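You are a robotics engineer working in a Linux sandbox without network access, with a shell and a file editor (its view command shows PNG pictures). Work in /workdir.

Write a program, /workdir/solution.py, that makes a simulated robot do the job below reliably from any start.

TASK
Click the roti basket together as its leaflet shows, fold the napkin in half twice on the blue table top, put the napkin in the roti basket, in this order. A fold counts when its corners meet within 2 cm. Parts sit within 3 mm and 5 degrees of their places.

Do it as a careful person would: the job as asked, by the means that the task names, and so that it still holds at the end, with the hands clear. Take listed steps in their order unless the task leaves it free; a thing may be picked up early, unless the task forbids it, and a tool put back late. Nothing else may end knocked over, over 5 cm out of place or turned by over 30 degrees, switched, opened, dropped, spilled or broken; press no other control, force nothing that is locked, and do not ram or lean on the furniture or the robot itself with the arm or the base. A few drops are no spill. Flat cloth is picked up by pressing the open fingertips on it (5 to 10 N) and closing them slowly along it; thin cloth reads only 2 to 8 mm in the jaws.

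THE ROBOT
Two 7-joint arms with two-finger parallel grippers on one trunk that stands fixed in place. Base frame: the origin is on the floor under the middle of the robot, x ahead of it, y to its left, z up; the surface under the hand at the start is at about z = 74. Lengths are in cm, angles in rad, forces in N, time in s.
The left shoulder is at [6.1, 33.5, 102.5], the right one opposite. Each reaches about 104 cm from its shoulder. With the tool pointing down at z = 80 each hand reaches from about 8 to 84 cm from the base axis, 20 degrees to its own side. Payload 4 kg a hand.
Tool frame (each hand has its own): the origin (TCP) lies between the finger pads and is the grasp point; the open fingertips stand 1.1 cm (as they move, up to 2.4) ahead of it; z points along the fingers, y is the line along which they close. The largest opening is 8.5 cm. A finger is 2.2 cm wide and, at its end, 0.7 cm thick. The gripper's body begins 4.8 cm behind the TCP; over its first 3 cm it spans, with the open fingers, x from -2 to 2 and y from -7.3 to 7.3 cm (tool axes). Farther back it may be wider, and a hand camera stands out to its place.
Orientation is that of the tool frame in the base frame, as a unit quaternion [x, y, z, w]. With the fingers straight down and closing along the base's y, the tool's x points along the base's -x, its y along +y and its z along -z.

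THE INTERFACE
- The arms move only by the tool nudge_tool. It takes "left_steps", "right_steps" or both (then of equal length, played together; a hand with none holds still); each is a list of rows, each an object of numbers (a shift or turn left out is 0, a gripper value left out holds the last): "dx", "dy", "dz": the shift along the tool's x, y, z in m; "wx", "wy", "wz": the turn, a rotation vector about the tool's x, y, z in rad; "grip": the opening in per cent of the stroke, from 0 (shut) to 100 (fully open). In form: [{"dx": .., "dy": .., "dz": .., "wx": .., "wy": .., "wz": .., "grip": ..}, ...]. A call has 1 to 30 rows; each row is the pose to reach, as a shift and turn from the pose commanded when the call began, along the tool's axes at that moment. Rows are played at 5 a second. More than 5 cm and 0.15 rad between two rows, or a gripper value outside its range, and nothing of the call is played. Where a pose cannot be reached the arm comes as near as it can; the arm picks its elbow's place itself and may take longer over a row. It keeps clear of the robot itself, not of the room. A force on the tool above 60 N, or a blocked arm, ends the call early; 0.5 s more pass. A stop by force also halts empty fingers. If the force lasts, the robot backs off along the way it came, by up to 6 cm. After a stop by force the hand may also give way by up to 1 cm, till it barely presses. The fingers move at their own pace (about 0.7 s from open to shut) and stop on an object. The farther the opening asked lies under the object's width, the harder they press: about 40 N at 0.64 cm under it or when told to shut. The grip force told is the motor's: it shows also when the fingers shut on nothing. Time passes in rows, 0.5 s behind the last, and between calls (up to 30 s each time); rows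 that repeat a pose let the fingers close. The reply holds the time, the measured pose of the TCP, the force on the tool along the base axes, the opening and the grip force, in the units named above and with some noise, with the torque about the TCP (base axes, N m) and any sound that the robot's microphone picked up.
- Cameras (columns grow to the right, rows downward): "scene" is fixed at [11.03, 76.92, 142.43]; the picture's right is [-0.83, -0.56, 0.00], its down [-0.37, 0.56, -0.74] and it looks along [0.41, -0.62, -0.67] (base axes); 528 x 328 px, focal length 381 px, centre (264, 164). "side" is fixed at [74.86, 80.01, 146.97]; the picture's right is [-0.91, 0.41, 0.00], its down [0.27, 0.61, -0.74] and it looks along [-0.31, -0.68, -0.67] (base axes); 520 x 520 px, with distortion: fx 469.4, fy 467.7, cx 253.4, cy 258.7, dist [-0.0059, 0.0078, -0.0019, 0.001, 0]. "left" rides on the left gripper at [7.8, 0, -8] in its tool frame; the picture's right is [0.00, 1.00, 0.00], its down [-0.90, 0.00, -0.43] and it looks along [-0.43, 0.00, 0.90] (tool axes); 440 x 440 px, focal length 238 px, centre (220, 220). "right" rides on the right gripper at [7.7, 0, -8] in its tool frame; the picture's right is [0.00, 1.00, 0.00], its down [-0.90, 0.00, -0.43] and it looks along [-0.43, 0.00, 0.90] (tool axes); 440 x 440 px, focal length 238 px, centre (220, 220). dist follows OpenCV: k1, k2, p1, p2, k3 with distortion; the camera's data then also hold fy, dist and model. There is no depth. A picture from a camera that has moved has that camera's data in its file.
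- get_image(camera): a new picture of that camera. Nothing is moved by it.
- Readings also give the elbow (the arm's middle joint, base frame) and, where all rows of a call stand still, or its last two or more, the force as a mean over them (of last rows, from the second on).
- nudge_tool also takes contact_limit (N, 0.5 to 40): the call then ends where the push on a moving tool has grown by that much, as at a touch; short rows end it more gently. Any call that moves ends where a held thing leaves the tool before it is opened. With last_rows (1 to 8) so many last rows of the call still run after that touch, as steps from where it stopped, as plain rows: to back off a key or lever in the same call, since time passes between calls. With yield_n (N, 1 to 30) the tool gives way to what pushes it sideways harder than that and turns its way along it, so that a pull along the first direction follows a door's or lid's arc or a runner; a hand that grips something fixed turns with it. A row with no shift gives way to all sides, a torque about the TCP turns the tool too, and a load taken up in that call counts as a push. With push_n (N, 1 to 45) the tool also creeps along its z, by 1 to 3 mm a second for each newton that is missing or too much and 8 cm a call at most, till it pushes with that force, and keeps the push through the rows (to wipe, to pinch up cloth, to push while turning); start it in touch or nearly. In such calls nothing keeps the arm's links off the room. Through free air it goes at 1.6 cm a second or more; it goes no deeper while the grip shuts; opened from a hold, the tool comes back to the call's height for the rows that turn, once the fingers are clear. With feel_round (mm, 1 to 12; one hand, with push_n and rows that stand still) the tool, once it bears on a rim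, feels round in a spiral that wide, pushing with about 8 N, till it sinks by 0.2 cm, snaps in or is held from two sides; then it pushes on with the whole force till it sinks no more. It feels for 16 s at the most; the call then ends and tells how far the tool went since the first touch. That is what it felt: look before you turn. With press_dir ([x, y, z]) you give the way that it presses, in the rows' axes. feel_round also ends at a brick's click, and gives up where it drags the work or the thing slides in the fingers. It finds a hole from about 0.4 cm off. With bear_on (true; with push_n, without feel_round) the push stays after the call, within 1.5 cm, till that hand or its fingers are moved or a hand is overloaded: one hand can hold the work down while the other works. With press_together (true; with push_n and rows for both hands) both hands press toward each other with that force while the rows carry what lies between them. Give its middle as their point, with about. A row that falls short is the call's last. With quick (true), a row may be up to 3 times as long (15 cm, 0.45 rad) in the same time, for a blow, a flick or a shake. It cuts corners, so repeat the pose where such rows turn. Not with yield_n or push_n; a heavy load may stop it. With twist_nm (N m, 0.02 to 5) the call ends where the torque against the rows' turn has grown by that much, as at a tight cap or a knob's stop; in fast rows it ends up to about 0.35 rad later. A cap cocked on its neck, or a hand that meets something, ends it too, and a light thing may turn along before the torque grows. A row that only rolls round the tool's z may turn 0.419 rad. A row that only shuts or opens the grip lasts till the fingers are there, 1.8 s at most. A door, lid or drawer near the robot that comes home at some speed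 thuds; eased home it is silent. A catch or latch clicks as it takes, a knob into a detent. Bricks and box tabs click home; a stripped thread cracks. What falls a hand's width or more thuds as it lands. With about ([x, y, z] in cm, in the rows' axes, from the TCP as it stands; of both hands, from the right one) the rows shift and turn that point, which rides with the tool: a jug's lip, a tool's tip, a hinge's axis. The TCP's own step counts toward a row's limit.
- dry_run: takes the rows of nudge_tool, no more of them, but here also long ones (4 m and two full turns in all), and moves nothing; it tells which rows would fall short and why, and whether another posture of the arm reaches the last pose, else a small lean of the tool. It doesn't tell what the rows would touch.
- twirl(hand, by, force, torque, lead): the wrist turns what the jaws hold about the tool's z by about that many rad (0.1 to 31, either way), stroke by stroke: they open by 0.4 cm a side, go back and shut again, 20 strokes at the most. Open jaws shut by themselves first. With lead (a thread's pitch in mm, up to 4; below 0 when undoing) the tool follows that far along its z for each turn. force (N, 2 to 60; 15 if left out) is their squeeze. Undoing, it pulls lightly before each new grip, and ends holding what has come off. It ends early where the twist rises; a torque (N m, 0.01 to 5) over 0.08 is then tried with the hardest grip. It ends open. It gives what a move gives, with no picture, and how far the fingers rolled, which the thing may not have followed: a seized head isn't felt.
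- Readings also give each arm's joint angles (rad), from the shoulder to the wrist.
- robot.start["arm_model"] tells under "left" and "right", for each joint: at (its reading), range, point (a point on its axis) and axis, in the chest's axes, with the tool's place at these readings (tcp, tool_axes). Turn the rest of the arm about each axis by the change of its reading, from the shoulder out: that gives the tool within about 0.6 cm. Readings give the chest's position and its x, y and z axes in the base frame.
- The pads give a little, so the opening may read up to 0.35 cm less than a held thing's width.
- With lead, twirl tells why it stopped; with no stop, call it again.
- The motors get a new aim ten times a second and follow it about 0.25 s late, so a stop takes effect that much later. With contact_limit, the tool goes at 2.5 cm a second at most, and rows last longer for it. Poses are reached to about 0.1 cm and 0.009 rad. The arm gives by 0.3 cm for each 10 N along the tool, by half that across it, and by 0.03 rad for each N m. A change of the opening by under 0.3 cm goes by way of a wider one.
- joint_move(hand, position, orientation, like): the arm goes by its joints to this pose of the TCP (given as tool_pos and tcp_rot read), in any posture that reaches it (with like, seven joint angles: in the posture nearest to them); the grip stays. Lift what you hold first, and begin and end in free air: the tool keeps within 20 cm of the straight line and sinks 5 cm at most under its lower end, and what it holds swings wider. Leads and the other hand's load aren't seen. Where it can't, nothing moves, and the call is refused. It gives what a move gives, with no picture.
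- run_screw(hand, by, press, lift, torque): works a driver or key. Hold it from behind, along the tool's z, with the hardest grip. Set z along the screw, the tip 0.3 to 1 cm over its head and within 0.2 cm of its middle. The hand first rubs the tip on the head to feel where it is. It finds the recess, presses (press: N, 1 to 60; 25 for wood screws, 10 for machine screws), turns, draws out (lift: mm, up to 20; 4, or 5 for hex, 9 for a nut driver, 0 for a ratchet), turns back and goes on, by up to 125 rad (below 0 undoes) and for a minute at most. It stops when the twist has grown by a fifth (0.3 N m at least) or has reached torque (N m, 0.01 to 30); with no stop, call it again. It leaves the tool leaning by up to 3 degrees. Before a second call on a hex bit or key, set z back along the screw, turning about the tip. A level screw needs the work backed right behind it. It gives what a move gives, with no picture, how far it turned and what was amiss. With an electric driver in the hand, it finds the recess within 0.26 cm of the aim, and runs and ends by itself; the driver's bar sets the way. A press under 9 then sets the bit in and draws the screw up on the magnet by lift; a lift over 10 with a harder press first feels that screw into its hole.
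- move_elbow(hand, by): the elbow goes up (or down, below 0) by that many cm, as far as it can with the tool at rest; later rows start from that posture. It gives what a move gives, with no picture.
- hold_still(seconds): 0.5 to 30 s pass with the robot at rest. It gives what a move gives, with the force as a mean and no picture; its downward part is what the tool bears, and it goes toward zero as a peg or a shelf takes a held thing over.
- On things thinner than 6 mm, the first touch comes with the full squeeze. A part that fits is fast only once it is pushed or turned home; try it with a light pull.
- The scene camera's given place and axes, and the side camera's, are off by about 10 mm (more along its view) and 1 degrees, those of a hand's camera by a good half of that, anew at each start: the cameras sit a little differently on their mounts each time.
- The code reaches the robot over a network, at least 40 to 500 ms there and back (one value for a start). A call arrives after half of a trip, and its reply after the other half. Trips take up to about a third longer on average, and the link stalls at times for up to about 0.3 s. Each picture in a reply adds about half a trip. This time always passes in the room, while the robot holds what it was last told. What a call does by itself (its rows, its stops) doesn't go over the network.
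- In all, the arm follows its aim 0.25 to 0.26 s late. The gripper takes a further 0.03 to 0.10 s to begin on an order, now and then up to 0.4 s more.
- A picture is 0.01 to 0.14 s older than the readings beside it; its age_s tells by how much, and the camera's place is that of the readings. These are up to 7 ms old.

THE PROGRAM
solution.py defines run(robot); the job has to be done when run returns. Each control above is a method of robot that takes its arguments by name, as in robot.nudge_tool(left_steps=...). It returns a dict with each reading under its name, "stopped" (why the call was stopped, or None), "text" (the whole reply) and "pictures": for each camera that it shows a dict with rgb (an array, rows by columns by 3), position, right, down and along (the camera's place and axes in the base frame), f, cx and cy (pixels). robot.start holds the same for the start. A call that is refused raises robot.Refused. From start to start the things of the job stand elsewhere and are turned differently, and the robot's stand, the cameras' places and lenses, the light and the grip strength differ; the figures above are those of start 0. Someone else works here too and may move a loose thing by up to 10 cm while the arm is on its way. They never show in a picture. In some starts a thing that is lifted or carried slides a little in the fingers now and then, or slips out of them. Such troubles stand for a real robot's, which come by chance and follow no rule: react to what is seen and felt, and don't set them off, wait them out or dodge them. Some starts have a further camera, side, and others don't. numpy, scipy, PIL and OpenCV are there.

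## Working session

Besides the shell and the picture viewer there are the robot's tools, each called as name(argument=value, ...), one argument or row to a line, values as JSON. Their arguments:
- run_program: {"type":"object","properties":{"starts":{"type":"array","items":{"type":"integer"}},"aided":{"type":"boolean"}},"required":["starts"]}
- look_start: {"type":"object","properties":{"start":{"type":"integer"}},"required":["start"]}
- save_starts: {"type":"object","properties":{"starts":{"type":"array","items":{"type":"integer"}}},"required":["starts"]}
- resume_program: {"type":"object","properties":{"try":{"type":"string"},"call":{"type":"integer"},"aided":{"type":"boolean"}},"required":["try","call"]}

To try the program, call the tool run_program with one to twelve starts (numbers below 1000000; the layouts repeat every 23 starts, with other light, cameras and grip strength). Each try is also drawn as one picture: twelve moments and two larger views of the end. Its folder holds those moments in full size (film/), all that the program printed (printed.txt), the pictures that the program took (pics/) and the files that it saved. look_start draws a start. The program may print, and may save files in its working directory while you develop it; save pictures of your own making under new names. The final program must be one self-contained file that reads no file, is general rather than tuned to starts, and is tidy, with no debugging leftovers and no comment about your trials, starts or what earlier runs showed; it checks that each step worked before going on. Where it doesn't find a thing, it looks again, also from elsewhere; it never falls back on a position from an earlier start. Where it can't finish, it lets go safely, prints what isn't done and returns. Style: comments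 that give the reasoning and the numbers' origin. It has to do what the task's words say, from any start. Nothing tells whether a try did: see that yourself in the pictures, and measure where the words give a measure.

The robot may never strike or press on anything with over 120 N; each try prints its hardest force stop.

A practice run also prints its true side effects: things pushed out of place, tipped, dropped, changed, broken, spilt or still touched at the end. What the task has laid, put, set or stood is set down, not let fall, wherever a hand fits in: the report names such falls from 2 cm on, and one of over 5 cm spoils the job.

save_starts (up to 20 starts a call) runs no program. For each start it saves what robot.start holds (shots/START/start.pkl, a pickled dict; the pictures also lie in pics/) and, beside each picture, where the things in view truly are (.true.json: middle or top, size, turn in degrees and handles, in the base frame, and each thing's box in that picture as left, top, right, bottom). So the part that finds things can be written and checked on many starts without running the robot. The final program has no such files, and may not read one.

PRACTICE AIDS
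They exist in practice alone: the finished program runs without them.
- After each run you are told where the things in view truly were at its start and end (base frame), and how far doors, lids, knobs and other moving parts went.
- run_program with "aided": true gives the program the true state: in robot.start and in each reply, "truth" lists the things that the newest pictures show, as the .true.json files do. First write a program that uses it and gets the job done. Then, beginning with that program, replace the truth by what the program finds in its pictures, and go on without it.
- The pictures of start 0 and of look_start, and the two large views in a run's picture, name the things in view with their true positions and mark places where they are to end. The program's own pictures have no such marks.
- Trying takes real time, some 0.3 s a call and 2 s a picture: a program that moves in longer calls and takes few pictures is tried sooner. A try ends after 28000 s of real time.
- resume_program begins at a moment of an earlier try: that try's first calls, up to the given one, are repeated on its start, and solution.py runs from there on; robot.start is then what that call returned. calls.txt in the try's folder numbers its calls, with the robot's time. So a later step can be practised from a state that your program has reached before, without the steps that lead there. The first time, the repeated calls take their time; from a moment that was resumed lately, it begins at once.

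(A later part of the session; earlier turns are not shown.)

run_program(
  starts=[39,62,85,108,131,154,177,200,223,246,269,292],
  aided=true,
)

```text
start 39: the program ran to its end; ended at 302 s after 150 calls; force stops 0; side effects: none; picture: runs/050_start39/film.png
truly, at the start (base frame, cm): roti basket middle [56.0, -35.2, 76.2], turned -90.0 degrees; steam grid middle [49.5, 22.1, 74.8], turned -84.0 degrees; steam grid middle [51.3, 41.0, 74.8], turned -135.0 degrees; basket handle middle [68.0, 33.8, 77.2], turned -90.0 degrees; rim trim middle [42.8, -43.3, 74.6], turned 87.0 degrees; basket handle middle [68.0, 26.8, 77.2], turned -90.0 degrees; rim trim middle [85.1, -36.2, 74.6], turned -23.0 degrees; napkin middle [54.3, -2.8, 74.0], its own corners [[40.0, 14.2, 74.1], [37.5, -15.9, 74.1], [67.6, -19.1, 74.2], [70.2, 11.0, 74.1]], 100% lying open; blue table top top [70.0, -6.7, 74.0], turned -90.0 degrees; roti basket top [56.0, -35.2, 75.2], turned -90.0 degrees
truly, at the end (base frame, cm): roti basket middle [56.0, -35.0, 76.2], turned -90.0 degrees; steam grid middle [55.9, -29.9, 75.2], turned -90.0 degrees; steam grid middle [56.0, -36.1, 75.7], turned -90.0 degrees; basket handle middle [68.0, 33.8, 77.2], turned -90.0 degrees; rim trim middle [42.8, -43.3, 74.6], turned 87.0 degrees; basket handle middle [68.0, 26.8, 77.2], turned -90.0 degrees; rim trim middle [85.1, -36.2, 74.6], turned -23.0 degrees; napkin middle [47.1, 6.1, 74.2], its own corners [[54.6, 21.5, 74.1], [54.1, -8.8, 74.1], [54.3, -8.5, 74.3], [54.3, 21.1, 74.2]], 53% lying open; blue table top top [70.0, -6.7, 74.0], turned -90.0 degrees; roti basket top [56.0, -35.0, 75.2], turned -90.0 degrees

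start 62: the program ran to its end; ended at 275 s after 138 calls; force stops 0; side effects: none; picture: runs/050_start62/film.png
truly, at the start (base frame, cm): roti basket middle [56.0, -35.2, 76.2], turned -90.0 degrees; steam grid middle [49.5, 22.1, 74.8], turned -84.0 degrees; steam grid middle [51.3, 41.0, 74.8], turned -135.0 degrees; basket handle middle [68.0, 33.8, 77.2], turned -90.0 degrees; rim trim middle [42.8, -43.3, 74.6], turned 87.0 degrees; basket handle middle [68.0, 26.8, 77.2], turned -90.0 degrees; rim trim middle [85.1, -36.2, 74.6], turned -23.0 degrees; napkin middle [54.3, -2.8, 74.0], its own corners [[40.0, 14.2, 74.1], [37.5, -15.9, 74.1], [67.6, -19.1, 74.2], [70.2, 11.0, 74.1]], 100% lying open; blue table top top [70.0, -6.7, 74.0], turned -90.0 degrees; roti basket top [56.0, -35.2, 75.2], turned -90.0 degrees
truly, at the end (base frame, cm): roti basket middle [56.0, -35.3, 76.2], turned -90.0 degrees; steam grid middle [56.1, -40.4, 75.2], turned -90.0 degrees; steam grid middle [56.1, -30.2, 75.2], turned -90.0 degrees; basket handle middle [68.0, 33.8, 77.2], turned -90.0 degrees; rim trim middle [42.8, -43.3, 74.6], turned 87.0 degrees; basket handle middle [68.0, 26.8, 77.2], turned -90.0 degrees; rim trim middle [85.1, -36.2, 74.6], turned -23.0 degrees; napkin middle [47.6, 5.7, 74.2], its own corners [[54.7, 21.4, 74.1], [55.0, -9.0, 74.1], [55.0, -8.8, 74.3], [54.4, 20.9, 74.2]], 51% lying open; blue table top top [70.0, -6.7, 74.0], turned -90.0 degrees; roti basket top [56.0, -35.3, 75.2], turned -90.0 degrees

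start 85: the program ran to its end; ended at 416 s after 184 calls; force stops 0; side effects: none; picture: runs/050_start85/film.png
truly, at the start (base frame, cm): roti basket middle [56.0, -35.2, 76.2], turned -90.0 degrees; steam grid middle [49.5, 22.1, 74.8], turned -84.0 degrees; steam grid middle [51.3, 41.0, 74.8], turned -135.0 degrees; basket handle middle [68.0, 33.8, 77.2], turned -90.0 degrees; rim trim middle [42.8, -43.3, 74.6], turned 87.0 degrees; basket handle middle [68.0, 26.8, 77.2], turned -90.0 degrees; rim trim middle [85.1, -36.2, 74.6], turned -23.0 degrees; napkin middle [54.3, -2.8, 74.0], its own corners [[40.0, 14.2, 74.1], [37.5, -15.9, 74.1], [67.6, -19.1, 74.2], [70.2, 11.0, 74.1]], 100% lying open; blue table top top [70.0, -6.7, 74.0], turned -90.0 degrees; roti basket top [56.0, -35.2, 75.2], turned -90.0 degrees; roti basket leaflet middle [86.7, -6.4, 87.3], turned -84.0 degrees
truly, at the end (base frame, cm): roti basket middle [56.0, -35.2, 76.2], turned -90.0 degrees; steam grid middle [56.0, -40.3, 75.2], turned -90.0 degrees; steam grid middle [56.0, -30.2, 75.2], turned -90.0 degrees; basket handle middle [68.0, 33.8, 77.2], turned -90.0 degrees; rim trim middle [42.8, -43.3, 74.6], turned 87.0 degrees; basket handle middle [68.0, 26.8, 77.2], turned -90.0 degrees; rim trim middle [85.1, -36.2, 74.6], turned -23.0 degrees; napkin middle [47.6, 5.9, 74.2], its own corners [[54.9, 21.4, 74.1], [54.8, -8.9, 74.1], [55.0, -8.7, 74.3], [54.7, 21.0, 74.2]], 51% lying open; blue table top top [70.0, -6.7, 74.0], turned -90.0 degrees; roti basket top [56.0, -35.2, 75.2], turned -90.0 degrees

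start 108: the program ran to its end; ended at 303 s after 139 calls; force stops 0; side effects: none; picture: runs/050_start108/film.png
truly, at the start (base frame, cm): roti basket middle [56.0, -35.2, 76.2], turned -90.0 degrees; steam grid middle [49.5, 22.1, 74.8], turned -84.0 degrees; steam grid middle [51.3, 41.0, 74.8], turned -135.0 degrees; basket handle middle [68.0, 33.8, 77.2], turned -90.0 degrees; rim trim middle [42.8, -43.3, 74.6], turned 87.0 degrees; basket handle middle [68.0, 26.8, 77.2], turned -90.0 degrees; rim trim middle [85.1, -36.2, 74.6], turned -23.0 degrees; napkin middle [54.3, -2.8, 74.0], its own corners [[40.0, 14.2, 74.1], [37.5, -15.9, 74.1], [67.6, -19.1, 74.2], [70.2, 11.0, 74.1]], 100% lying open; blue table top top [70.0, -6.7, 74.0], turned -90.0 degrees; roti basket top [56.0, -35.2, 75.2], turned -90.0 degrees; roti basket leaflet middle [86.7, -6.4, 87.3], turned -84.0 degrees
truly, at the end (base frame, cm): roti basket middle [56.0, -35.1, 76.2], turned -90.0 degrees; steam grid middle [56.0, -30.2, 75.2], turned -90.0 degrees; steam grid middle [56.1, -40.2, 75.2], turned -90.0 degrees; basket handle middle [68.0, 33.8, 77.2], turned -90.0 degrees; rim trim middle [42.8, -43.3, 74.6], turned 87.0 degrees; basket handle middle [68.0, 26.8, 77.2], turned -90.0 degrees; rim trim middle [85.1, -36.2, 74.6], turned -23.0 degrees; napkin middle [47.6, 6.0, 74.2], its own corners [[55.0, 21.5, 74.1], [54.9, -8.8, 74.1], [54.7, -8.6, 74.3], [54.6, 21.1, 74.2]], 51% lying open; blue table top top [70.0, -6.7, 74.0], turned -90.0 degrees; roti basket top [56.0, -35.1, 75.2], turned -90.0 degrees

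start 131: the program ran to its end; ended at 281 s after 138 calls; force stops 0; side effects: none; picture: runs/050_start131/film.png
truly, at the start (base frame, cm): roti basket middle [56.0, -35.2, 76.2], turned -90.0 degrees; steam grid middle [49.5, 22.1, 74.8], turned -84.0 degrees; steam grid middle [51.3, 41.0, 74.8], turned -135.0 degrees; basket handle middle [68.0, 33.8, 77.2], turned -90.0 degrees; rim trim middle [42.8, -43.3, 74.6], turned 87.0 degrees; basket handle middle [68.0, 26.8, 77.2], turned -90.0 degrees; rim trim middle [85.1, -36.2, 74.6], turned -23.0 degrees; napkin middle [54.3, -2.8, 74.0], its own corners [[40.0, 14.2, 74.1], [37.5, -15.9, 74.1], [67.6, -19.1, 74.2], [70.2, 11.0, 74.1]], 100% lying open; blue table top top [70.0, -6.7, 74.0], turned -90.0 degrees; roti basket top [56.0, -35.2, 75.2], turned -90.0 degrees; roti basket leaflet middle [86.7, -6.4, 87.3], turned -84.0 degrees
truly, at the end (base frame, cm): roti basket middle [56.1, -35.2, 76.2], turned -90.0 degrees; steam grid middle [56.2, -30.2, 75.2], turned -90.0 degrees; steam grid middle [56.2, -40.3, 75.2], turned -90.0 degrees; basket handle middle [68.0, 33.8, 77.2], turned -90.0 degrees; rim trim middle [42.8, -43.3, 74.6], turned 87.0 degrees; basket handle middle [68.0, 26.8, 77.2], turned -90.0 degrees; rim trim middle [85.1, -36.2, 74.6], turned -23.0 degrees; napkin middle [46.9, 5.9, 74.2], its own corners [[54.2, 21.4, 74.1], [54.1, -8.9, 74.1], [54.2, -8.5, 74.3], [53.9, 21.0, 74.2]], 51% lying open; blue table top top [70.0, -6.7, 74.0], turned -90.0 degrees; roti basket top [56.1, -35.2, 75.2], turned -90.0 degrees

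start 154: the program ran to its end; ended at 290 s after 139 calls; force stops 0; side effects: none; picture: runs/050_start154/film.png
truly, at the start (base frame, cm): roti basket middle [56.0, -35.2, 76.2], turned -90.0 degrees; steam grid middle [49.5, 22.1, 74.8], turned -84.0 degrees; steam grid middle [51.3, 41.0, 74.8], turned -135.0 degrees; basket handle middle [68.0, 33.8, 77.2], turned -90.0 degrees; rim trim middle [42.8, -43.3, 74.6], turned 87.0 degrees; basket handle middle [68.0, 26.8, 77.2], turned -90.0 degrees; rim trim middle [85.1, -36.2, 74.6], turned -23.0 degrees; napkin middle [54.3, -2.8, 74.0], its own corners [[40.0, 14.2, 74.1], [37.5, -15.9, 74.1], [67.6, -19.1, 74.2], [70.2, 11.0, 74.1]], 100% lying open; blue table top top [70.0, -6.7, 74.0], turned -90.0 degrees; roti basket top [56.0, -35.2, 75.2], turned -90.0 degrees; roti basket leaflet middle [86.7, -6.4, 87.3], turned -84.0 degrees
truly, at the end (base frame, cm): roti basket middle [56.0, -35.2, 76.2], turned -90.0 degrees; steam grid middle [56.0, -30.1, 75.2], turned -90.0 degrees; steam grid middle [56.0, -40.2, 75.2], turned -90.0 degrees; basket handle middle [68.0, 33.8, 77.2], turned -90.0 degrees; rim trim middle [42.8, -43.3, 74.6], turned 87.0 degrees; basket handle middle [68.0, 26.8, 77.2], turned -90.0 degrees; rim trim middle [85.1, -36.2, 74.6], turned -23.0 degrees; napkin middle [47.6, 5.4, 74.2], its own corners [[54.9, 20.9, 74.1], [54.8, -9.4, 74.1], [54.9, -9.1, 74.3], [54.6, 20.4, 74.2]], 51% lying open; blue table top top [70.0, -6.7, 74.0], turned -90.0 degrees; roti basket top [56.0, -35.2, 75.2], turned -90.0 degrees

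start 177: the program ran to its end; ended at 274 s after 138 calls; force stops 0; side effects: none; picture: runs/050_start177/film.png
truly, at the start (base frame, cm): roti basket middle [56.0, -35.3, 76.2], turned -90.0 degrees; steam grid middle [49.5, 22.1, 74.8], turned -84.0 degrees; steam grid middle [51.3, 40.9, 74.8], turned -135.0 degrees; basket handle middle [68.0, 33.7, 77.2], turned -90.0 degrees; rim trim middle [42.8, -43.4, 74.6], turned 87.0 degrees; basket handle middle [68.0, 26.8, 77.2], turned -90.0 degrees; rim trim middle [85.1, -36.3, 74.6], turned -23.0 degrees; napkin middle [54.3, -2.8, 74.0], its own corners [[40.0, 14.2, 74.1], [37.4, -15.9, 74.1], [67.6, -19.1, 74.2], [70.2, 11.0, 74.1]], 100% lying open; blue table top top [70.0, -6.7, 74.0], turned -90.0 degrees; roti basket top [56.0, -35.3, 75.2], turned -90.0 degrees
truly, at the end (base frame, cm): roti basket middle [56.0, -35.2, 76.2], turned -90.0 degrees; steam grid middle [56.0, -40.4, 75.2], turned -90.0 degrees; steam grid middle [56.0, -30.1, 75.2], turned -90.0 degrees; basket handle middle [68.0, 33.7, 77.2], turned -90.0 degrees; rim trim middle [42.8, -43.4, 74.6], turned 87.0 degrees; basket handle middle [68.0, 26.8, 77.2], turned -90.0 degrees; rim trim middle [85.1, -36.3, 74.6], turned -23.0 degrees; napkin middle [48.6, 4.9, 74.2], its own corners [[55.9, 20.3, 74.1], [55.7, -10.0, 74.1], [56.0, -9.7, 74.3], [55.6, 20.0, 74.2]], 51% lying open; blue table top top [70.0, -6.7, 74.0], turned -90.0 degrees; roti basket top [56.0, -35.2, 75.2], turned -90.0 degrees

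start 200: the program ran to its end; ended at 298 s after 139 calls; force stops 0; side effects: none; picture: runs/050_start200/film.png
truly, at the start (base frame, cm): roti basket middle [56.0, -35.2, 76.2], turned -90.0 degrees; steam grid middle [49.5, 22.1, 74.8], turned -84.0 degrees; steam grid middle [51.3, 41.0, 74.8], turned -135.0 degrees; basket handle middle [68.0, 33.8, 77.2], turned -90.0 degrees; rim trim middle [42.8, -43.3, 74.6], turned 87.0 degrees; basket handle middle [68.0, 26.8, 77.2], turned -90.0 degrees; rim trim middle [85.1, -36.2, 74.6], turned -23.0 degrees; napkin middle [54.3, -2.8, 74.0], its own corners [[40.0, 14.2, 74.1], [37.5, -15.9, 74.1], [67.6, -19.1, 74.2], [70.2, 11.0, 74.1]], 100% lying open; blue table top top [70.0, -6.7, 74.0], turned -90.0 degrees; roti basket top [56.0, -35.2, 75.2], turned -90.0 degrees; roti basket leaflet middle [86.7, -6.4, 87.3], turned -84.0 degrees
truly, at the end (base frame, cm): roti basket middle [56.0, -35.4, 76.2], turned -90.0 degrees; steam grid middle [56.0, -40.6, 75.2], turned -90.0 degrees; steam grid middle [55.9, -30.4, 75.2], turned -90.0 degrees; basket handle middle [68.0, 33.8, 77.2], turned -90.0 degrees; rim trim middle [42.8, -43.3, 74.6], turned 87.0 degrees; basket handle middle [68.0, 26.8, 77.2], turned -90.0 degrees; rim trim middle [85.1, -36.2, 74.6], turned -23.0 degrees; napkin middle [54.2, -2.6, 74.1], its own corners [[41.7, 14.3, 74.1], [39.0, -15.9, 74.1], [66.2, -18.7, 74.2], [68.4, 11.5, 74.1]], 94% lying open; blue table top top [70.0, -6.7, 74.0], turned -90.0 degrees; roti basket top [56.0, -35.4, 75.2], turned -90.0 degrees

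start 223: the program ran to its end; ended at 300 s after 138 calls; force stops 0; side effects: none; picture: runs/050_start223/film.png
truly, at the start (base frame, cm): roti basket middle [56.0, -35.2, 76.2], turned -90.0 degrees; steam grid middle [49.5, 22.1, 74.8], turned -84.0 degrees; steam grid middle [51.3, 41.0, 74.8], turned -135.0 degrees; basket handle middle [68.0, 33.8, 77.2], turned -90.0 degrees; rim trim middle [42.8, -43.3, 74.6], turned 87.0 degrees; basket handle middle [68.0, 26.8, 77.2], turned -90.0 degrees; rim trim middle [85.1, -36.2, 74.6], turned -23.0 degrees; napkin middle [54.3, -2.8, 74.0], its own corners [[40.0, 14.2, 74.1], [37.5, -15.9, 74.1], [67.6, -19.1, 74.2], [70.2, 11.0, 74.1]], 100% lying open; blue table top top [70.0, -6.7, 74.0], turned -90.0 degrees; roti basket top [56.0, -35.2, 75.2], turned -90.0 degrees; roti basket leaflet middle [86.7, -6.4, 87.3], turned -84.0 degrees
truly, at the end (base frame, cm): roti basket middle [56.1, -35.3, 76.2], turned -90.0 degrees; steam grid middle [56.1, -30.1, 75.2], turned -90.0 degrees; steam grid middle [56.3, -40.4, 75.2], turned -90.0 degrees; basket handle middle [68.0, 33.8, 77.2], turned -90.0 degrees; rim trim middle [42.8, -43.3, 74.6], turned 87.0 degrees; basket handle middle [68.0, 26.8, 77.2], turned -90.0 degrees; rim trim middle [85.1, -36.2, 74.6], turned -23.0 degrees; napkin middle [48.0, 4.9, 74.2], its own corners [[55.4, 20.5, 74.1], [55.1, -9.8, 74.1], [55.5, -9.8, 74.3], [55.0, 20.1, 74.2]], 52% lying open; blue table top top [70.0, -6.7, 74.0], turned -90.0 degrees; roti basket top [56.1, -35.3, 75.2], turned -90.0 degrees

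start 246: the program ran to its end; ended at 271 s after 136 calls; force stops 0; side effects: none; picture: runs/050_start246/film.png
truly, at the start (base frame, cm): roti basket middle [56.0, -35.2, 76.2], turned -90.0 degrees; steam grid middle [49.5, 22.1, 74.8], turned -84.0 degrees; steam grid middle [51.3, 41.0, 74.8], turned -135.0 degrees; basket handle middle [68.0, 33.8, 77.2], turned -90.0 degrees; rim trim middle [42.8, -43.3, 74.6], turned 87.0 degrees; basket handle middle [68.0, 26.8, 77.2], turned -90.0 degrees; rim trim middle [85.1, -36.2, 74.6], turned -23.0 degrees; napkin middle [54.3, -2.8, 74.0], its own corners [[40.0, 14.2, 74.1], [37.5, -15.9, 74.1], [67.6, -19.1, 74.2], [70.2, 11.0, 74.1]], 100% lying open; blue table top top [70.0, -6.7, 74.0], turned -90.0 degrees; roti basket top [56.0, -35.2, 75.2], turned -90.0 degrees
truly, at the end (base frame, cm): roti basket middle [56.0, -35.4, 76.2], turned -90.0 degrees; steam grid middle [56.1, -30.1, 75.2], turned -90.0 degrees; steam grid middle [56.0, -40.4, 75.2], turned -90.0 degrees; basket handle middle [68.0, 33.8, 77.2], turned -90.0 degrees; rim trim middle [42.8, -43.3, 74.6], turned 87.0 degrees; basket handle middle [68.0, 26.8, 77.2], turned -90.0 degrees; rim trim middle [85.1, -36.2, 74.6], turned -23.0 degrees; napkin middle [47.7, 5.6, 74.2], its own corners [[54.9, 21.2, 74.1], [55.1, -9.1, 74.1], [55.2, -8.9, 74.3], [54.5, 20.8, 74.2]], 52% lying open; blue table top top [70.0, -6.7, 74.0], turned -90.0 degrees; roti basket top [56.0, -35.4, 75.2], turned -90.0 degrees

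start 269: the program ran to its end; ended at 362 s after 182 calls; force stops 0; side effects: none; picture: runs/050_start269/film.png
truly, at the start (base frame, cm): roti basket middle [56.0, -35.3, 76.2], turned -90.0 degrees; steam grid middle [49.5, 22.1, 74.8], turned -84.0 degrees; steam grid middle [51.3, 40.9, 74.8], turned -135.0 degrees; basket handle middle [68.0, 33.7, 77.2], turned -90.0 degrees; rim trim middle [42.8, -43.4, 74.6], turned 87.0 degrees; basket handle middle [68.0, 26.8, 77.2], turned -90.0 degrees; rim trim middle [85.1, -36.3, 74.6], turned -23.0 degrees; napkin middle [54.3, -2.8, 74.0], its own corners [[40.0, 14.2, 74.1], [37.4, -15.9, 74.1], [67.6, -19.1, 74.2], [70.2, 11.0, 74.1]], 100% lying open; blue table top top [70.0, -6.7, 74.0], turned -90.0 degrees; roti basket top [56.0, -35.3, 75.2], turned -90.0 degrees
truly, at the end (base frame, cm): roti basket middle [55.9, -35.3, 76.2], turned -90.0 degrees; steam grid middle [56.0, -30.2, 75.2], turned -90.0 degrees; steam grid middle [56.1, -40.4, 75.2], turned -90.0 degrees; basket handle middle [68.0, 33.7, 77.2], turned -90.0 degrees; rim trim middle [42.8, -43.4, 74.6], turned 87.0 degrees; basket handle middle [68.0, 26.8, 77.2], turned -90.0 degrees; rim trim middle [85.1, -36.3, 74.6], turned -23.0 degrees; napkin middle [47.7, 5.9, 74.2], its own corners [[54.9, 21.4, 74.1], [55.0, -8.9, 74.1], [55.0, -8.7, 74.3], [54.7, 21.0, 74.2]], 51% lying open; blue table top top [70.0, -6.7, 74.0], turned -90.0 degrees; roti basket top [55.9, -35.3, 75.2], turned -90.0 degrees

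start 292: the program ran to its end; ended at 312 s after 137 calls; force stops 0; side effects: none; picture: runs/050_start292/film.png
truly, at the start (base frame, cm): roti basket middle [56.0, -35.2, 76.2], turned -90.0 degrees; steam grid middle [49.5, 22.1, 74.8], turned -84.0 degrees; steam grid middle [51.3, 41.0, 74.8], turned -135.0 degrees; basket handle middle [68.0, 33.8, 77.2], turned -90.0 degrees; rim trim middle [42.8, -43.3, 74.6], turned 87.0 degrees; basket handle middle [68.0, 26.8, 77.2], turned -90.0 degrees; rim trim middle [85.1, -36.2, 74.6], turned -23.0 degrees; napkin middle [54.3, -2.8, 74.0], its own corners [[40.0, 14.2, 74.1], [37.5, -15.9, 74.1], [67.6, -19.1, 74.2], [70.2, 11.0, 74.1]], 100% lying open; blue table top top [70.0, -6.7, 74.0], turned -90.0 degrees; roti basket top [56.0, -35.2, 75.2], turned -90.0 degrees; roti basket leaflet middle [86.7, -6.4, 87.3], turned -84.0 degrees
truly, at the end (base frame, cm): roti basket middle [56.0, -35.1, 76.2], turned -90.0 degrees; steam grid middle [56.1, -30.0, 75.2], turned -90.0 degrees; steam grid middle [56.1, -40.0, 75.2], turned -90.0 degrees; basket handle middle [68.0, 33.8, 77.2], turned -90.0 degrees; rim trim middle [42.8, -43.3, 74.6], turned 87.0 degrees; basket handle middle [68.0, 26.8, 77.2], turned -90.0 degrees; rim trim middle [85.1, -36.2, 74.6], turned -23.0 degrees; napkin middle [48.1, 4.9, 74.2], its own corners [[55.3, 20.5, 74.1], [55.3, -9.8, 74.1], [55.5, -9.7, 74.3], [54.9, 20.1, 74.2]], 52% lying open; blue table top top [70.0, -6.7, 74.0], turned -90.0 degrees; roti basket top [56.0, -35.1, 75.2], turned -90.0 degrees
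```

```bash
cd /workdir; for s in 39 62 85 108 131 154 177 200 223 246 269 292; do echo "# $s $(grep -h '^VAR' runs/050_start$s/log.txt) $(grep -h '^NAP pinch' runs/050_start$s/log.txt | sed 's/.*top/top/; s/\(d \[[ 0-9.]\{11\}\).*op/\1] op/')"; grep -h '^ST\|^FAIL\|looking again' runs/050_start$s/log.txt | grep -v 'hang[23]\|end' | sed 's/  */ /g; s/ x \[[^]]*\]//' | cut -c1-120; done
```

```text
# 39 VAR tense top 75.6 d [26.66 26.76] op [0.19, 0.2]
it slipped out of the fingers; looking again
FAIL not found: grid
ST hang1 D-A [ 0.7 -0.9 0.4] C-B [ 1.1 0.4 -0.1] Z [3.2 3.5 3.4 3.6] Fy -2.3 2.4 [0.19, 0.2]
ST lay1 D-A [-0.3 -0.5 0.1] C-B [0.2 0.2 0.2] Z [0.1 0.1 0.3 0.2] Fy -4.8 4.1 [0.19, 0.2]
ST lay2 D-A [-0.3 -0.5 0.1] C-B [0.1 0.2 0.2] Z [0.1 0.1 0.3 0.2] Fy -4.2 4.4 [0.19, 0.2]
ST lay3 D-A [-0.3 -0.5 0.1] C-B [0.1 0.1 0.2] Z [0.1 0.1 0.3 0.2] Fy -4.8 4.9 [0.19, 0.2]
ST hang4 D-A [ 0.6 -0.8 0.4] C-B [0.6 0.3 0.1] Z [3.5 3.4 3.5 3.9] Fy -5.2 5.4 [0.19, 0.2]
ST lay4 D-A [-0.3 -0.4 0.1] C-B [0.1 0.3 0.2] Z [0.1 0.1 0.3 0.2] Fy -9.2 8.1 [0.19, 0.2]
# 62 VAR up top 75.6 d [26.53 27.32] op [0.19, 0.19]
ST hang1 D-A [ 1.7 -0.8 0.8] C-B [ 1.3 -0.2 -0.1] Z [3.1 3.4 3.3 3.9] Fy -0.3 -0.6 [0.19, 0.19]
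ST lay1 D-A [-0.8 -0.2 0.1] C-B [ 0.4 -0.1 0.2] Z [0.1 0.1 0.3 0.2] Fy -0.2 0.5 [0.19, 0.19]
ST lay2 D-A [-0.8 -0.2 0.1] C-B [ 0.4 -0.1 0.2] Z [0.1 0.1 0.3 0.2] Fy -0.6 -0.1 [0.19, 0.19]
ST lay3 D-A [-0.3 -0.4 0.1] C-B [0.2 0.1 0.2] Z [0.1 0.1 0.3 0.2] Fy -3.8 2.9 [0.19, 0.19]
ST hang4 D-A [ 0.7 -0.8 0.4] C-B [0.7 0.3 0.1] Z [3.4 3.4 3.5 3.8] Fy -5.0 4.0 [0.19, 0.19]
ST lay4 D-A [-0.3 -0.4 0.1] C-B [0.1 0.2 0.2] Z [0.1 0.1 0.3 0.2] Fy -6.5 6.4 [0.19, 0.19]
# 85 VAR base top 75.6 d [26.54 27.33] op [0.22, 0.21]
it slipped out of the fingers; looking again
a grid is not where it was; looking again
it slipped out of the fingers; looking again
ST hang1 D-A [ 1. -1. 0.6] C-B [ 0.5 -0.3 -0.1] Z [3.3 3.3 3.2 3.9] Fy -1.1 0.7 [0.22, 0.21]
ST lay1 D-A [-0.8 -0.3 0.1] C-B [ 0.3 -0.2 0.2] Z [0.1 0.1 0.3 0.2] Fy 0.2 -0.6 [0.22, 0.21]
ST lay2 D-A [-0.8 -0.3 0.1] C-B [ 0.3 -0.1 0.2] Z [0.1 0.1 0.3 0.2] Fy -0.3 0.7 [0.22, 0.21]
ST lay3 D-A [-0.4 -0.3 0.1] C-B [0.3 0.2 0.2] Z [0.1 0.1 0.3 0.2] Fy -3.2 3.3 [0.22, 0.21]
ST hang4 D-A [ 0.5 -0.9 0.4] C-B [0.8 0.2 0.1] Z [3.4 3.3 3.4 3.8] Fy -3.5 4.5 [0.22, 0.21]
ST lay4 D-A [-0.3 -0.4 0.1] C-B [0.2 0.2 0.2] Z [0.1 0.1 0.3 0.2] Fy -6.5 6.4 [0.22, 0.21]
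# 108 VAR tense top 75.6 d [26.66 27.35] op [0.22, 0.22]
ST hang1 D-A [ 0.7 -0.7 0.5] C-B [1.8 0.3 0.1] Z [3.1 3.5 3.6 3.6] Fy -3.6 3.1 [0.22, 0.22]
ST lay1 D-A [-0.5 -0.3 0.1] C-B [0. 0.2 0.1] Z [0.1 0.1 0.2 0.2] Fy -4.4 4.1 [0.22, 0.22]
ST lay2 D-A [-0.5 -0.4 0.1] C-B [-0.1 0.2 0.1] Z [0.1 0.1 0.2 0.2] Fy -5.9 5.4 [0.22, 0.22]
ST lay3 D-A [-0.4 -0.5 0.1] C-B [-0.1 0.2 0.1] Z [0.1 0.1 0.2 0.2] Fy -4.8 6.1 [0.22, 0.22]
ST hang4 D-A [ 0.6 -0.8 0.4] C-B [1.4 0.3 0.3] Z [3.4 3.3 3.6 3.8] Fy -5.0 5.1 [0.22, 0.22]
ST lay4 D-A [-0.4 -0.4 0.1] C-B [-0.3 0.3 0.1] Z [0.1 0.1 0.2 0.2] Fy -9.5 10.7 [0.22, 0.22]
# 131 VAR up top 75.6 d [26.76 26.75] op [0.18, 0.14]
ST hang1 D-A [ 0.7 -0.9 0.5] C-B [ 1.4 0.1 -0.1] Z [3.3 3.4 3.3 3.8] Fy -1.5 0.3 [0.18, 0.14]
ST lay1 D-A [-0.4 -0.3 0.1] C-B [0.3 0.3 0.2] Z [0.1 0.1 0.3 0.2] Fy -2.1 2.8 [0.18, 0.14]
ST lay2 D-A [-0.5 -0.4 0.1] C-B [0.2 0. 0.2] Z [0.1 0.1 0.3 0.2] Fy -1.1 1.5 [0.18, 0.14]
ST lay3 D-A [-0.3 -0.5 0.1] C-B [0.2 0.2 0.2] Z [0.1 0.1 0.3 0.2] Fy -3.9 4.6 [0.18, 0.14]
ST hang4 D-A [ 0.3 -0.9 0.2] C-B [0.6 0.6 0.1] Z [3.5 3.5 3.6 3.7] Fy -7.8 7.3 [0.18, 0.14]
ST lay4 D-A [-0.3 -0.5 0.1] C-B [0. 0.4 0.2] Z [0.1 0.1 0.3 0.2] Fy -11.7 11.2 [0.18, 0.14]
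# 154 VAR base top 75.6 d [26.74 27.04] op [0.19, 0.17]
ST hang1 D-A [ 0.8 -1. 0.4] C-B [ 1.5 -0.1 0. ] Z [3.3 3.3 3.3 3.7] Fy -0.2 -0.4 [0.19, 0.17]
ST lay1 D-A [-0.5 -0.4 0.1] C-B [ 0.3 -0.2 0.2] Z [0.1 0.1 0.3 0.2] Fy -1.0 -0.4 [0.19, 0.17]
ST lay2 D-A [-0.5 -0.3 0.1] C-B [0.2 0. 0.2] Z [0.1 0.1 0.3 0.2] Fy -0.5 1.2 [0.19, 0.17]
ST lay3 D-A [-0.3 -0.5 0.1] C-B [0.2 0.1 0.2] Z [0.1 0.1 0.3 0.2] Fy -4.5 3.8 [0.19, 0.17]
ST hang4 D-A [ 0.5 -0.9 0.2] C-B [0.7 0.4 0.1] Z [3.6 3.5 3.6 3.8] Fy -5.9 6.4 [0.19, 0.17]
ST lay4 D-A [-0.3 -0.5 0.1] C-B [0. 0.3 0.2] Z [0.1 0.1 0.3 0.2] Fy -11.0 10.3 [0.19, 0.19]
# 177 VAR tense top 75.6 d [26.64 27.14] op [0.22, 0.24]
ST hang1 D-A [ 0.7 -0.7 0.5] C-B [ 1.7 0.3 -0.1] Z [3.2 3.4 3.3 3.7] Fy -2.5 2.6 [0.22, 0.24]
ST lay1 D-A [-0.4 -0.3 0.1] C-B [0.4 0.3 0.2] Z [0.1 0.1 0.3 0.2] Fy -2.2 4.2 [0.22, 0.24]
ST lay2 D-A [-0.3 -0.3 0.1] C-B [0.4 0.2 0.2] Z [0.1 0.1 0.3 0.2] Fy -3.5 2.5 [0.22, 0.24]
ST lay3 D-A [-0.3 -0.3 0.1] C-B [0.4 0.2 0.2] Z [0.1 0.1 0.3 0.2] Fy -3.1 3.2 [0.22, 0.24]
ST hang4 D-A [ 0.6 -0.8 0.3] C-B [0.8 0.4 0. ] Z [3.5 3.6 3.6 3.8] Fy -4.8 4.6 [0.22, 0.24]
ST lay4 D-A [-0.3 -0.3 0.1] C-B [0.3 0.4 0.2] Z [0.1 0.1 0.3 0.2] Fy -7.2 6.9 [0.22, 0.24]
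# 200 VAR up top 75.6 d [26.85 27.34] op [0.64, 0.6]
ST hang1 D-A [26.7 -2.8 0. ] C-B [27.2 -2.8 0.1] Z [0.1 0.1 0.2 0.1] Fy -0.3 -0.6 [0.64, 0.6]
ST lay1 D-A [26.7 -2.8 0. ] C-B [27.2 -2.8 0.1] Z [0.1 0.1 0.2 0.1] Fy 0.1 0.0 [0.64, 0.6]
ST lay2 D-A [26.7 -2.8 0. ] C-B [27.2 -2.8 0.1] Z [0.1 0.1 0.2 0.1] Fy 0.3 -0.3 [0.64, 0.6]
ST lay3 D-A [26.7 -2.8 0. ] C-B [27.2 -2.8 0.1] Z [0.1 0.1 0.2 0.1] Fy -0.7 1.2 [0.64, 0.6]
ST hang4 D-A [26.7 -2.8 0. ] C-B [27.2 -2.8 0.1] Z [0.1 0.1 0.2 0.1] Fy -0.3 -0.3 [0.64, 0.6]
ST lay4 D-A [26.7 -2.8 0. ] C-B [27.2 -2.8 0.1] Z [0.1 0.1 0.2 0.1] Fy 0.9 0.6 [0.64, 0.6]
# 223 VAR base top 75.5 d [26.39 26.99] op [0.21, 0.21]
ST hang1 D-A [ 1.3 -0.8 0.7] C-B [ 0.9 -0.4 -0.1] Z [3.2 3.5 3.4 3.9] Fy -0.7 0.6 [0.21, 0.21]
ST lay1 D-A [-0.9 -0.2 0.1] C-B [0.4 0. 0.1] Z [0.1 0.1 0.2 0.2] Fy 0.6 0.2 [0.21, 0.21]
ST lay2 D-A [-0.9 -0.2 0.1] C-B [ 0.6 -0.1 0.2] Z [0.1 0.1 0.3 0.2] Fy -0.8 -0.1 [0.21, 0.21]
ST lay3 D-A [-0.5 -0.3 0.1] C-B [ 0.5 -0.1 0.2] Z [0.1 0.1 0.3 0.2] Fy -1.2 1.5 [0.21, 0.21]
ST hang4 D-A [ 0.6 -0.7 0.5] C-B [0.6 0.2 0. ] Z [3.3 3.3 3.3 3.8] Fy -3.3 3.2 [0.21, 0.21]
ST lay4 D-A [-0.3 -0.4 0.1] C-B [0.3 0.1 0.2] Z [0.1 0.1 0.3 0.2] Fy -3.4 3.7 [0.21, 0.21]
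# 246 VAR tense top 75.6 d [26.84 26.74] op [0.18, 0.18]
ST hang1 D-A [ 1.3 -0.7 0.6] C-B [ 1.1 0. -0.1] Z [3.2 3.4 3.3 3.8] Fy -1.2 0.5 [0.18, 0.18]
ST lay1 D-A [-0.4 -0.4 0.1] C-B [0.1 0.1 0.2] Z [0.1 0.1 0.3 0.2] Fy -2.7 4.3 [0.18, 0.18]
ST lay2 D-A [-0.3 -0.3 0.1] C-B [0.1 0.1 0.2] Z [0.1 0.1 0.3 0.2] Fy -2.6 2.0 [0.18, 0.18]
ST lay3 D-A [-0.4 -0.3 0.1] C-B [ 0.1 -0.1 0.2] Z [0.1 0.1 0.3 0.2] Fy -2.6 2.4 [0.18, 0.18]
ST hang4 D-A [ 0.7 -0.7 0.4] C-B [0.7 0.3 0. ] Z [3.5 3.6 3.6 3.9] Fy -4.0 3.2 [0.18, 0.18]
ST lay4 D-A [-0.4 -0.4 0.1] C-B [0.1 0.2 0.2] Z [0.1 0.1 0.3 0.2] Fy -5.8 5.3 [0.18, 0.18]
# 269 VAR up top 75.6 d [26.52 27.32] op [0.21, 0.22]
it slipped out of the fingers; looking again
it slipped out of the fingers; looking again
it slipped out of the fingers; looking again
ST hang1 D-A [ 0.7 -1. 0.5] C-B [ 1.4 -0.3 -0.1] Z [3.4 3.6 3.5 3.9] Fy 0.2 0.8 [0.21, 0.22]
ST lay1 D-A [-0.7 -0.3 0.1] C-B [ 0.3 -0.1 0.2] Z [0.1 0.1 0.3 0.2] Fy -0.5 0.5 [0.21, 0.22]
ST lay2 D-A [-0.5 -0.4 0.1] C-B [ 0.3 -0.2 0.2] Z [0.1 0.1 0.3 0.2] Fy -0.2 0.4 [0.21, 0.22]
ST lay3 D-A [-0.5 -0.2 0.1] C-B [0.3 0. 0.2] Z [0.1 0.1 0.3 0.2] Fy -0.3 0.8 [0.21, 0.22]
ST hang4 D-A [ 0.6 -0.8 0.4] C-B [1.5 0.3 0.1] Z [3.3 3.3 3.4 3.7] Fy -3.4 2.2 [0.21, 0.22]
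ST lay4 D-A [-0.2 -0.4 0.1] C-B [0. 0.2 0.2] Z [0.1 0.1 0.3 0.2] Fy -6.4 7.0 [0.21, 0.22]
# 292 VAR base top 75.5 d [26.45 26.76] op [0.2, 0.18]
ST hang1 D-A [ 1.8 -0.8 1. ] C-B [ 0.6 -0.3 -0.1] Z [3.1 3.5 3.4 4.1] Fy 0.2 0.7 [0.2, 0.18]
ST lay1 D-A [-0.8 -0.3 0.1] C-B [ 0.3 -0.2 0.1] Z [0.1 0.1 0.2 0.2] Fy 0.4 -0.2 [0.2, 0.18]
ST lay2 D-A [-0.8 -0.2 0.1] C-B [ 0.3 -0.1 0.2] Z [0.1 0.1 0.3 0.2] Fy -0.3 -0.4 [0.2, 0.18]
ST lay3 D-A [-0.6 -0.2 0.1] C-B [ 0.3 -0.1 0.1] Z [0.1 0.1 0.2 0.2] Fy -0.1 1.0 [0.2, 0.18]
ST hang4 D-A [ 1.2 -0.8 0.5] C-B [0.8 0.2 0.1] Z [3.5 3.4 3.5 4. ] Fy -2.8 3.3 [0.2, 0.18]
ST lay4 D-A [-0.4 -0.4 0.1] C-B [0.1 0.1 0.2] Z [0.1 0.1 0.3 0.2] Fy -5.1 5.3 [0.2, 0.18]
```

```bash
cd /workdir; grep -A4 "== napkin" runs/050_start200/log.txt | cut -c1-250; tail -42 runs/050_start200/calls.txt | head -22 | cut -c1-250; ./L 050 39 85 269 | grep -v '^ST\|^NAP\|sight\|mount' | cut -c1-150
```

```text
== napkin [53.78 -2.29 74.1 ] [55.17  8.56 74.1 ] [ 52.85 -14.31  74.1 ] err [-0.04  0.16 -0.03] [ 0.07 -4.04  0.  ] [ 0.3   3.19 -0.05]
    ! l 239.1 [55.09  8.5  76.54] F [-0.3, -0.9, 2.1] stopped in row 6 (right hand): the held thing left the tool; the commanded pose is now the []
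NAP pinch 240.2 [[41.7, 14.3, 74.1], [39.0, -15.9, 74.1], [66.2, -18.7, 74.2], [68.4, 11.5, 74.1]] top 75.6 d [26.85 27.34 30.32 30.28 41.1  40.19] op [0.64, 0.6]
crease [41.   6.4 74. ] [54.07 -2.32 74.1 ] 84.19979052007952 [10.93 12.05]
ST hang1  D-A [26.7 -2.8  0. ] C-B [27.2 -2.8  0.1] x [41.7 39.  66.2 68.4] Z [0.1 0.1 0.2 0.1] Fy -0.3 -0.6 [0.64, 0.6]
98 209.3 s nudge_tool
99 213.2 s nudge_tool
100 214.4 s nudge_tool
101 215.7 s nudge_tool
102 218.0 s nudge_tool
103 220.5 s nudge_tool
104 221.4 s nudge_tool
105 239.1 s nudge_tool
106 240.2 s nudge_tool
107 240.4 s get_image
108 245.5 s nudge_tool
109 246.6 s nudge_tool
110 247.9 s nudge_tool
111 248.1 s get_image
112 248.4 s get_image
113 248.7 s get_image
114 253.8 s nudge_tool
115 255.3 s nudge_tool
116 255.6 s get_image
117 260.0 s nudge_tool
118 261.3 s nudge_tool
119 261.6 s get_image
#### 39
VAR tense
== grid   right t 75 cost  0.60 at [49.3 22.2]    6 lean x 12 y  1 cam    6->   0 to [ 56.2 -30.3  75.2]    0 
   016 refine grid sup 0.99/0.99 moved 0.31 err [0.07 0.01 0.  ] 0.2 tilt 0.0/0
   017 refine grid sup 0.98/0.98 moved 0.04 err [0.07 0.01 0.04] 0.2 tilt 0.1/0
   018 pick grid sup 0.95 moved 0.02 err [ 0.06  0.01 -0.07] 0.7 tilt 0.1/0
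   grip 0.39 30.7
   019 held [0.91, 0.92, 0.85, 0.92, 0.92, 0.92, 0.86, 0.78] change [-0.01  0.   -0.29 -0.07  0.53 -0.06] err [ 0.14  0.01 -0.01] -0.1 tilt 0.3/0
   019 refine basket sup 0.80/0.74 moved 0.15 err [0.05 0.13 0.06] 0.3 tilt 0.0/0
   020 refine basket sup 0.81/0.74 moved 0.02 err [0.07 0.14 0.05] 0.3 tilt 0.1/0
RES grid #0 OK short 0.01 F [0.0, 0.7, 2.1] true [0.   0.05 0.  ] 0 tilt 0
== grid   left  t 118 cost  1.07 at [51.2 41.1]  -45 lean x -0 y  0 cam  -45->   0 to [48.5 20.  74.8]    0 STOP
   022 refine grid sup 0.94/0.94 moved 0.13 err [-0.05 -0.09  0.06] -0.4 tilt 0.1/0
   023 refine grid sup 0.97/0.97 moved 0.01 err [-0.06 -0.1   0.07] -0.4 tilt 0.1/0
   024 pick grid sup 0.97 moved 0.10 err [-0.06 -0.06 -0.  ] -0.3 tilt 0.1/0
   grip 0.4 31.2
    ! l 142.0 [48.44 20.   77.75] F [-0.1, -0.4, 0.9] S 9 (left hand):  by as much as was asked; the commanded pose now lies on the
== grid   right t 144 cost  0.42 at [48.5 20. ]    0 lean x  0 y  0 cam    0->   0 to [ 56.2 -40.3  75.2]    0 
   025 refine grid sup 0.99/0.99 moved 0.17 err [0.07 0.02 0.01] 0.3 tilt 0.1/0
   026 refine grid sup 0.99/0.99 moved 0.03 err [0.07 0.02 0.04] 0.3 tilt 0.1/0
   027 pick grid sup 0.97 moved 0.04 err [0.09 0.04 0.02] 0.5 tilt 0.1/0
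   grip 0.41 30.7
    ! r 167.2 [ 55.72 -36.84  84.61] F [-0.1, 0.5, 0.2] S 20 (right hand): the held thing left the tool; the commanded pose is now th
it slipped out of the fingers; looking again
FAIL not found: grid
== napkin [53.94 -2.36 74.1 ] [55.13  8.43 74.1 ] [ 52.99 -14.4   74.1 ] err [ 0.11  0.09 -0.03] [ 0.03 -4.17  0.  ] [ 0.44  3.1  -0.05]
crease [41.   6.4 74. ] [54.12 -2.38 74.1 ] 84.63326369334345 [10.85 12.08]
#### 85
VAR base
== grid   right t 82 cost  0.62 at [49.5 22. ]    6 lean x 12 y  1 cam    6->   0 to [ 55.9 -40.4  75.2]    0 
   016 refine grid sup 0.97/0.96 moved 0.14 err [-0.    0.08  0.02] 0.1 tilt 0.0/0
   017 refine grid sup 0.96/0.96 moved 0.02 err [-0.01  0.09  0.03] 0.1 tilt 0.1/0
   018 pick grid sup 0.94 moved 0.06 err [-0.03  0.05  0.02] -0.1 tilt 0.1/0
   grip 0.42 26.3
   019 held [0.93, 0.93, 0.93, 0.93, 0.93, 0.93, 0.83, 0.75] change [-0.    0.    0.   -0.14 -0.07 -0.03] err [0.05 0.1  0.  ] -0.4 tilt 0.1/0
   019 refine basket sup 0.96/0.95 moved 0.28 err [-0.06  0.02  0.07] -0.0 tilt 0.1/0
   020 refine basket sup 0.87/0.87 moved 0.06 err [-0.02  0.02  0.12] 0.1 tilt 0.1/0
RES grid #0 OK short -0.06 F [0.1, -0.7, -0.2] true [ 0.   -0.05  0.1 ] 0 tilt 0
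== grid   left  t 134 cost  1.12 at [51.4 40.9]  -45 lean x  0 y  0 cam  -45->   0 to [49.  20.  74.8]    0 STOP
   022 refine grid sup 0.91/0.90 moved 0.09 err [ 0.13 -0.07  0.05] -0.4 tilt 0.0/0
   023 refine grid sup 0.97/0.96 moved 0.02 err [ 0.12 -0.06  0.06] -0.4 tilt 0.0/0
   024 pick grid sup 0.94 moved 0.03 err [ 0.13 -0.06 -0.01] -0.3 tilt 0.0/0
   grip 0.39 25.9
    ! l 154.3 [51.4  40.92 79.58] F [-0.1, 0.4, 0.6] S 1 (left hand): the held thing left the tool; the commanded pose is now the 
it slipped out of the fingers; looking again
== grid   left  t 171 cost  1.12 at [51.4 40.9]  135 lean x  0 y  0 cam  -45->  -0 to [49.  20.  74.8]  180 STOP
   027 refine grid sup 0.97/0.96 moved 0.09 err [ 0.09 -0.09  0.04] -0.3 tilt 0.0/0
   028 refine grid sup 0.12/0.12 moved 0.46 err [-4.95  6.27  0.07] 0.1 tilt 0.1/0
a grid is not where it was; looking again
== grid   left  t 199 cost  0.98 at [50.2 32.6]  136 lean x  0 y  0 cam  -44->  -0 to [49.  20.  74.8]  180 STOP
   031 refine grid sup 0.92/0.92 moved 0.06 err [ 0.15 -0.05  0.02] 0.2 tilt 0.0/0
   032 refine grid sup 0.96/0.96 moved 0.04 err [ 0.14 -0.06  0.06] 0.2 tilt 0.0/0
   033 pick grid sup 0.95 moved 0.03 err [ 0.14 -0.03  0.08] -0.4 tilt 0.0/0
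   grip 0.38 26.0
    ! l 221.3 [48.96 19.91 79.85] F [-0.1, 0.4, 0.3] S 9 (left hand): the held thing left the tool; the commanded pose is now the 
it slipped out of the fingers; looking again
== grid   left  t 237 cost  1.52 at [49.5 27.4]  154 lean x  0 y  0 cam  -26->  -0 to [49. 18. 75.]  180 STOP
   036 refine grid sup 0.92/0.92 moved 0.05 err [ 0.09 -0.08  0.02] -0.6 tilt 0.0/0
   037 refine grid sup 0.94/0.93 moved 0.06 err [ 0.08 -0.08  0.07] -0.6 tilt 0.0/0
   038 pick grid sup 0.95 moved 0.17 err [ 0.13 -0.11  0.01] 0.1 tilt 0.0/0
   grip 0.41 25.9
== grid   right t 265 cost  0.17 at [49. 18.]  180 lean x  0 y  0 cam   -0->  -0 to [ 56.1 -30.4  75.2]  180 
   039 refine grid sup 0.97/0.97 moved 0.17 err [ 0.    0.01 -0.04] -0.1 tilt 0.1/1
   040 refine grid sup 0.98/0.97 moved 0.03 err [ 0.02  0.03 -0.02] -0.1 tilt 0.1/1
   041 pick grid sup 0.94 moved 0.02 err [ 0.03  0.01 -0.01] 0.0 tilt 0.2/1
   grip 0.41 26.1
   042 held [0.9, 0.89, 0.76, 0.72, 0.89, 0.9, 0.77, 0.71] change [ 0.   -0.01  0.01  0.22  0.02  0.03] err [0.03 0.06 0.03] -0.5 tilt 0.4/1
   042 refine basket sup 0.76/0.73 moved 0.06 err [-0.04  0.05  0.12] 0.1 tilt 0.1/0
   043 refine basket sup 0.76/0.76 moved 0.02 err [-0.05  0.05  0.1 ] 0.1 tilt 0.0/0
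    ! r 305.7 [ 55.86 -30.18  77.87] F [0.1, 0.0, 0.4] S 7 (right hand):  by as much as was asked; the commanded pose now lies on th
RES grid #0 OK short -0.06 F [0.1, 0.0, 0.4] true [-0.1  -0.05  0.1 ] 0 tilt 0
== napkin [53.75 -2.32 74.1 ] [55.06  8.53 74.1 ] [ 52.88 -14.36  74.1 ] err [-0.07  0.13 -0.03] [-0.04 -4.07  0.  ] [ 0.33  3.14 -0.05]
crease [41.5  6.  74. ] [54.02 -2.34 74.1 ] 84.57158812176573 [10.92 12.07]
#### 269
VAR up
== grid   right t 75 cost  0.60 at [49.4 22.2]    6 lean x 12 y  1 cam    6->  -0 to [ 56.2 -30.2  75.2]   -0 
   016 refine grid sup 0.99/0.98 moved 0.25 err [0.12 0.05 0.02] -0.1 tilt 0.0/0
   017 refine grid sup 0.98/0.98 moved 0.07 err [0.1  0.1  0.06] -0.1 tilt 0.1/0
   018 pick grid sup 0.96 moved 0.09 err [ 0.14  0.07 -0.05] -0.3 tilt 0.1/0
   grip 0.43 21.5
   019 held [0.98, 0.98, 0.97, 0.98, 0.97, 0.98, 0.88, 0.79] change [-0.    0.    0.01 -0.01 -0.01 -0.05] err [0.14 0.09 0.  ] -0.5 tilt 0.6/1
   019 refine basket sup 0.73/0.73 moved 0.10 err [-0.11  0.14  0.06] -0.1 tilt 0.0/0
   020 refine basket sup 0.75/0.70 moved 0.05 err [-0.06  0.12  0.05] -0.0 tilt 0.0/0
    ! r 116.2 [ 55.71 -29.98  77.95] F [-1.1, -1.5, 0.1] S 6 (right hand):  by as much as was asked; the commanded pose now lies on th
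RES grid #0 OK short 0.02 F [-1.1, -1.5, 0.1] true [0.1  0.05 0.1 ] 0 tilt 0
== grid   left  t 119 cost  1.16 at [51.3 41.1]  -45 lean x -0 y  0 cam  -45->   0 to [49.  20.  74.8]    0 STOP
   022 refine grid sup 0.97/0.97 moved 0.14 err [-0.07 -0.02  0.12] -0.3 tilt 0.0/0
   023 refine grid sup 0.98/0.98 moved 0.03 err [-0.08 -0.04  0.12] -0.3 tilt 0.0/0
   024 pick grid sup 0.95 moved 0.13 err [-0.06 -0.02  0.07] -0.4 tilt 0.0/0
   grip 0.4 21.2
    ! l 137.2 [51.15 40.96 79.59] F [0.7, 0.9, -0.2] S 1 (left hand): the held thing left the tool; the commanded pose is now the 
it slipped out of the fingers; looking again
== grid   left  t 152 cost  1.16 at [51.2 41. ]  134 lean x -0 y  0 cam  -46->  -0 to [49.  20.  74.8]  180 STOP
   027 refine grid sup 0.99/0.99 moved 0.23 err [-0.06 -0.05  0.11] -0.5 tilt 0.1/0
   028 refine grid sup 0.98/0.98 moved 0.03 err [-0.04 -0.04  0.13] -0.5 tilt 0.0/0
   029 pick grid sup 0.96 moved 0.11 err [-0.07 -0.08  0.05] -0.5 tilt 0.0/0
   grip 0.38 21.0
    ! l 172.8 [49.13 20.09 79.15] F [-0.2, 0.8, 0.1] S 3 (left hand): the held thing left the tool; the commanded pose is now the 
== grid   right t 175 cost  0.47 at [49. 20.]  180 lean x  0 y  0 cam   -0->   0 to [ 56.1 -40.   75.2] -180 
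   030 refine grid sup 0.98/0.98 moved 0.25 err [0.09 0.07 0.02] -0.4 tilt 0.1/0
   031 refine grid sup 0.98/0.97 moved 0.03 err [0.09 0.06 0.05] -0.4 tilt 0.1/0
   032 pick grid sup 0.96 moved 0.10 err [0.13 0.08 0.06] -0.6 tilt 0.1/0
   grip 0.36 20.8
    ! r 196.8 [ 53.38 -10.87  84.46] F [2.1, -3.7, -0.1] S 13 (right hand): the held thing left the tool; the commanded pose is now th
it slipped out of the fingers; looking again
== grid   right t 202 cost  0.00 at [ 53.  -10.1]   -1 lean x  0 y -0 cam   -1->   0 to [ 56.1 -40.   75.2]    0 
   034 refine grid sup 0.69/0.69 moved 0.07 err [ 0.16  0.02 -0.03] -0.6 tilt 0.1/0
   035 refine grid sup 0.72/0.72 moved 0.08 err [0.16 0.06 0.03] -0.6 tilt 0.1/0
   036 pick grid sup 0.72 moved 0.05 err [0.19 0.1  0.02] 0.4 tilt 0.1/0
   grip 0.39 21.3
    ! r 217.2 [ 52.97 -11.75  79.72] F [0.7, -0.7, 0.0] S 9 (right hand): the held thing left the tool; the commanded pose is now the
it slipped out of the fingers; looking again
== grid   right t 222 cost  0.00 at [ 53.  -10.1]   -1 lean x  0 y -0 cam   -1->   0 to [ 56.  -40.   75.2]    0 
   038 refine grid sup 0.68/0.68 moved 0.07 err [0.14 0.1  0.02] 0.3 tilt 0.1/0
   039 refine grid sup 0.71/0.71 moved 0.05 err [0.18 0.14 0.02] 0.3 tilt 0.1/0
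   040 pick grid sup 0.74 moved 0.07 err [0.1  0.1  0.02] -0.5 tilt 0.1/0
   grip 0.41 21.3
   041 held [0.91, 0.92, 0.79, 0.72, 0.92, 0.91, 0.79, 0.72] change [ 0.    0.    0.   -0.05  0.02  0.03] err [0.15 0.1  0.01] 0.1 tilt 0.3/0
   041 refine basket sup 0.96/0.96 moved 0.21 err [-0.13  0.14  0.1 ] 0.0 tilt 0.1/0
   042 refine basket sup 0.97/0.97 moved 0.04 err [-0.16  0.15  0.08] 0.0 tilt 0.1/0
RES grid #0 OK short -0.00 F [0.3, -0.2, 0.9] true [ 0.2  -0.05  0.  ] 0 tilt 0
== napkin [53.96 -2.35 74.1 ] [55.21  8.49 74.1 ] [ 52.93 -14.36  74.1 ] err [ 0.16  0.1  -0.03] [ 0.11 -4.11  0.  ] [ 0.43  3.14 -0.05]
crease [41.5  6.  74. ] [54.13 -2.37 74.1 ] 84.29763635256417 [10.92 12.05]
```

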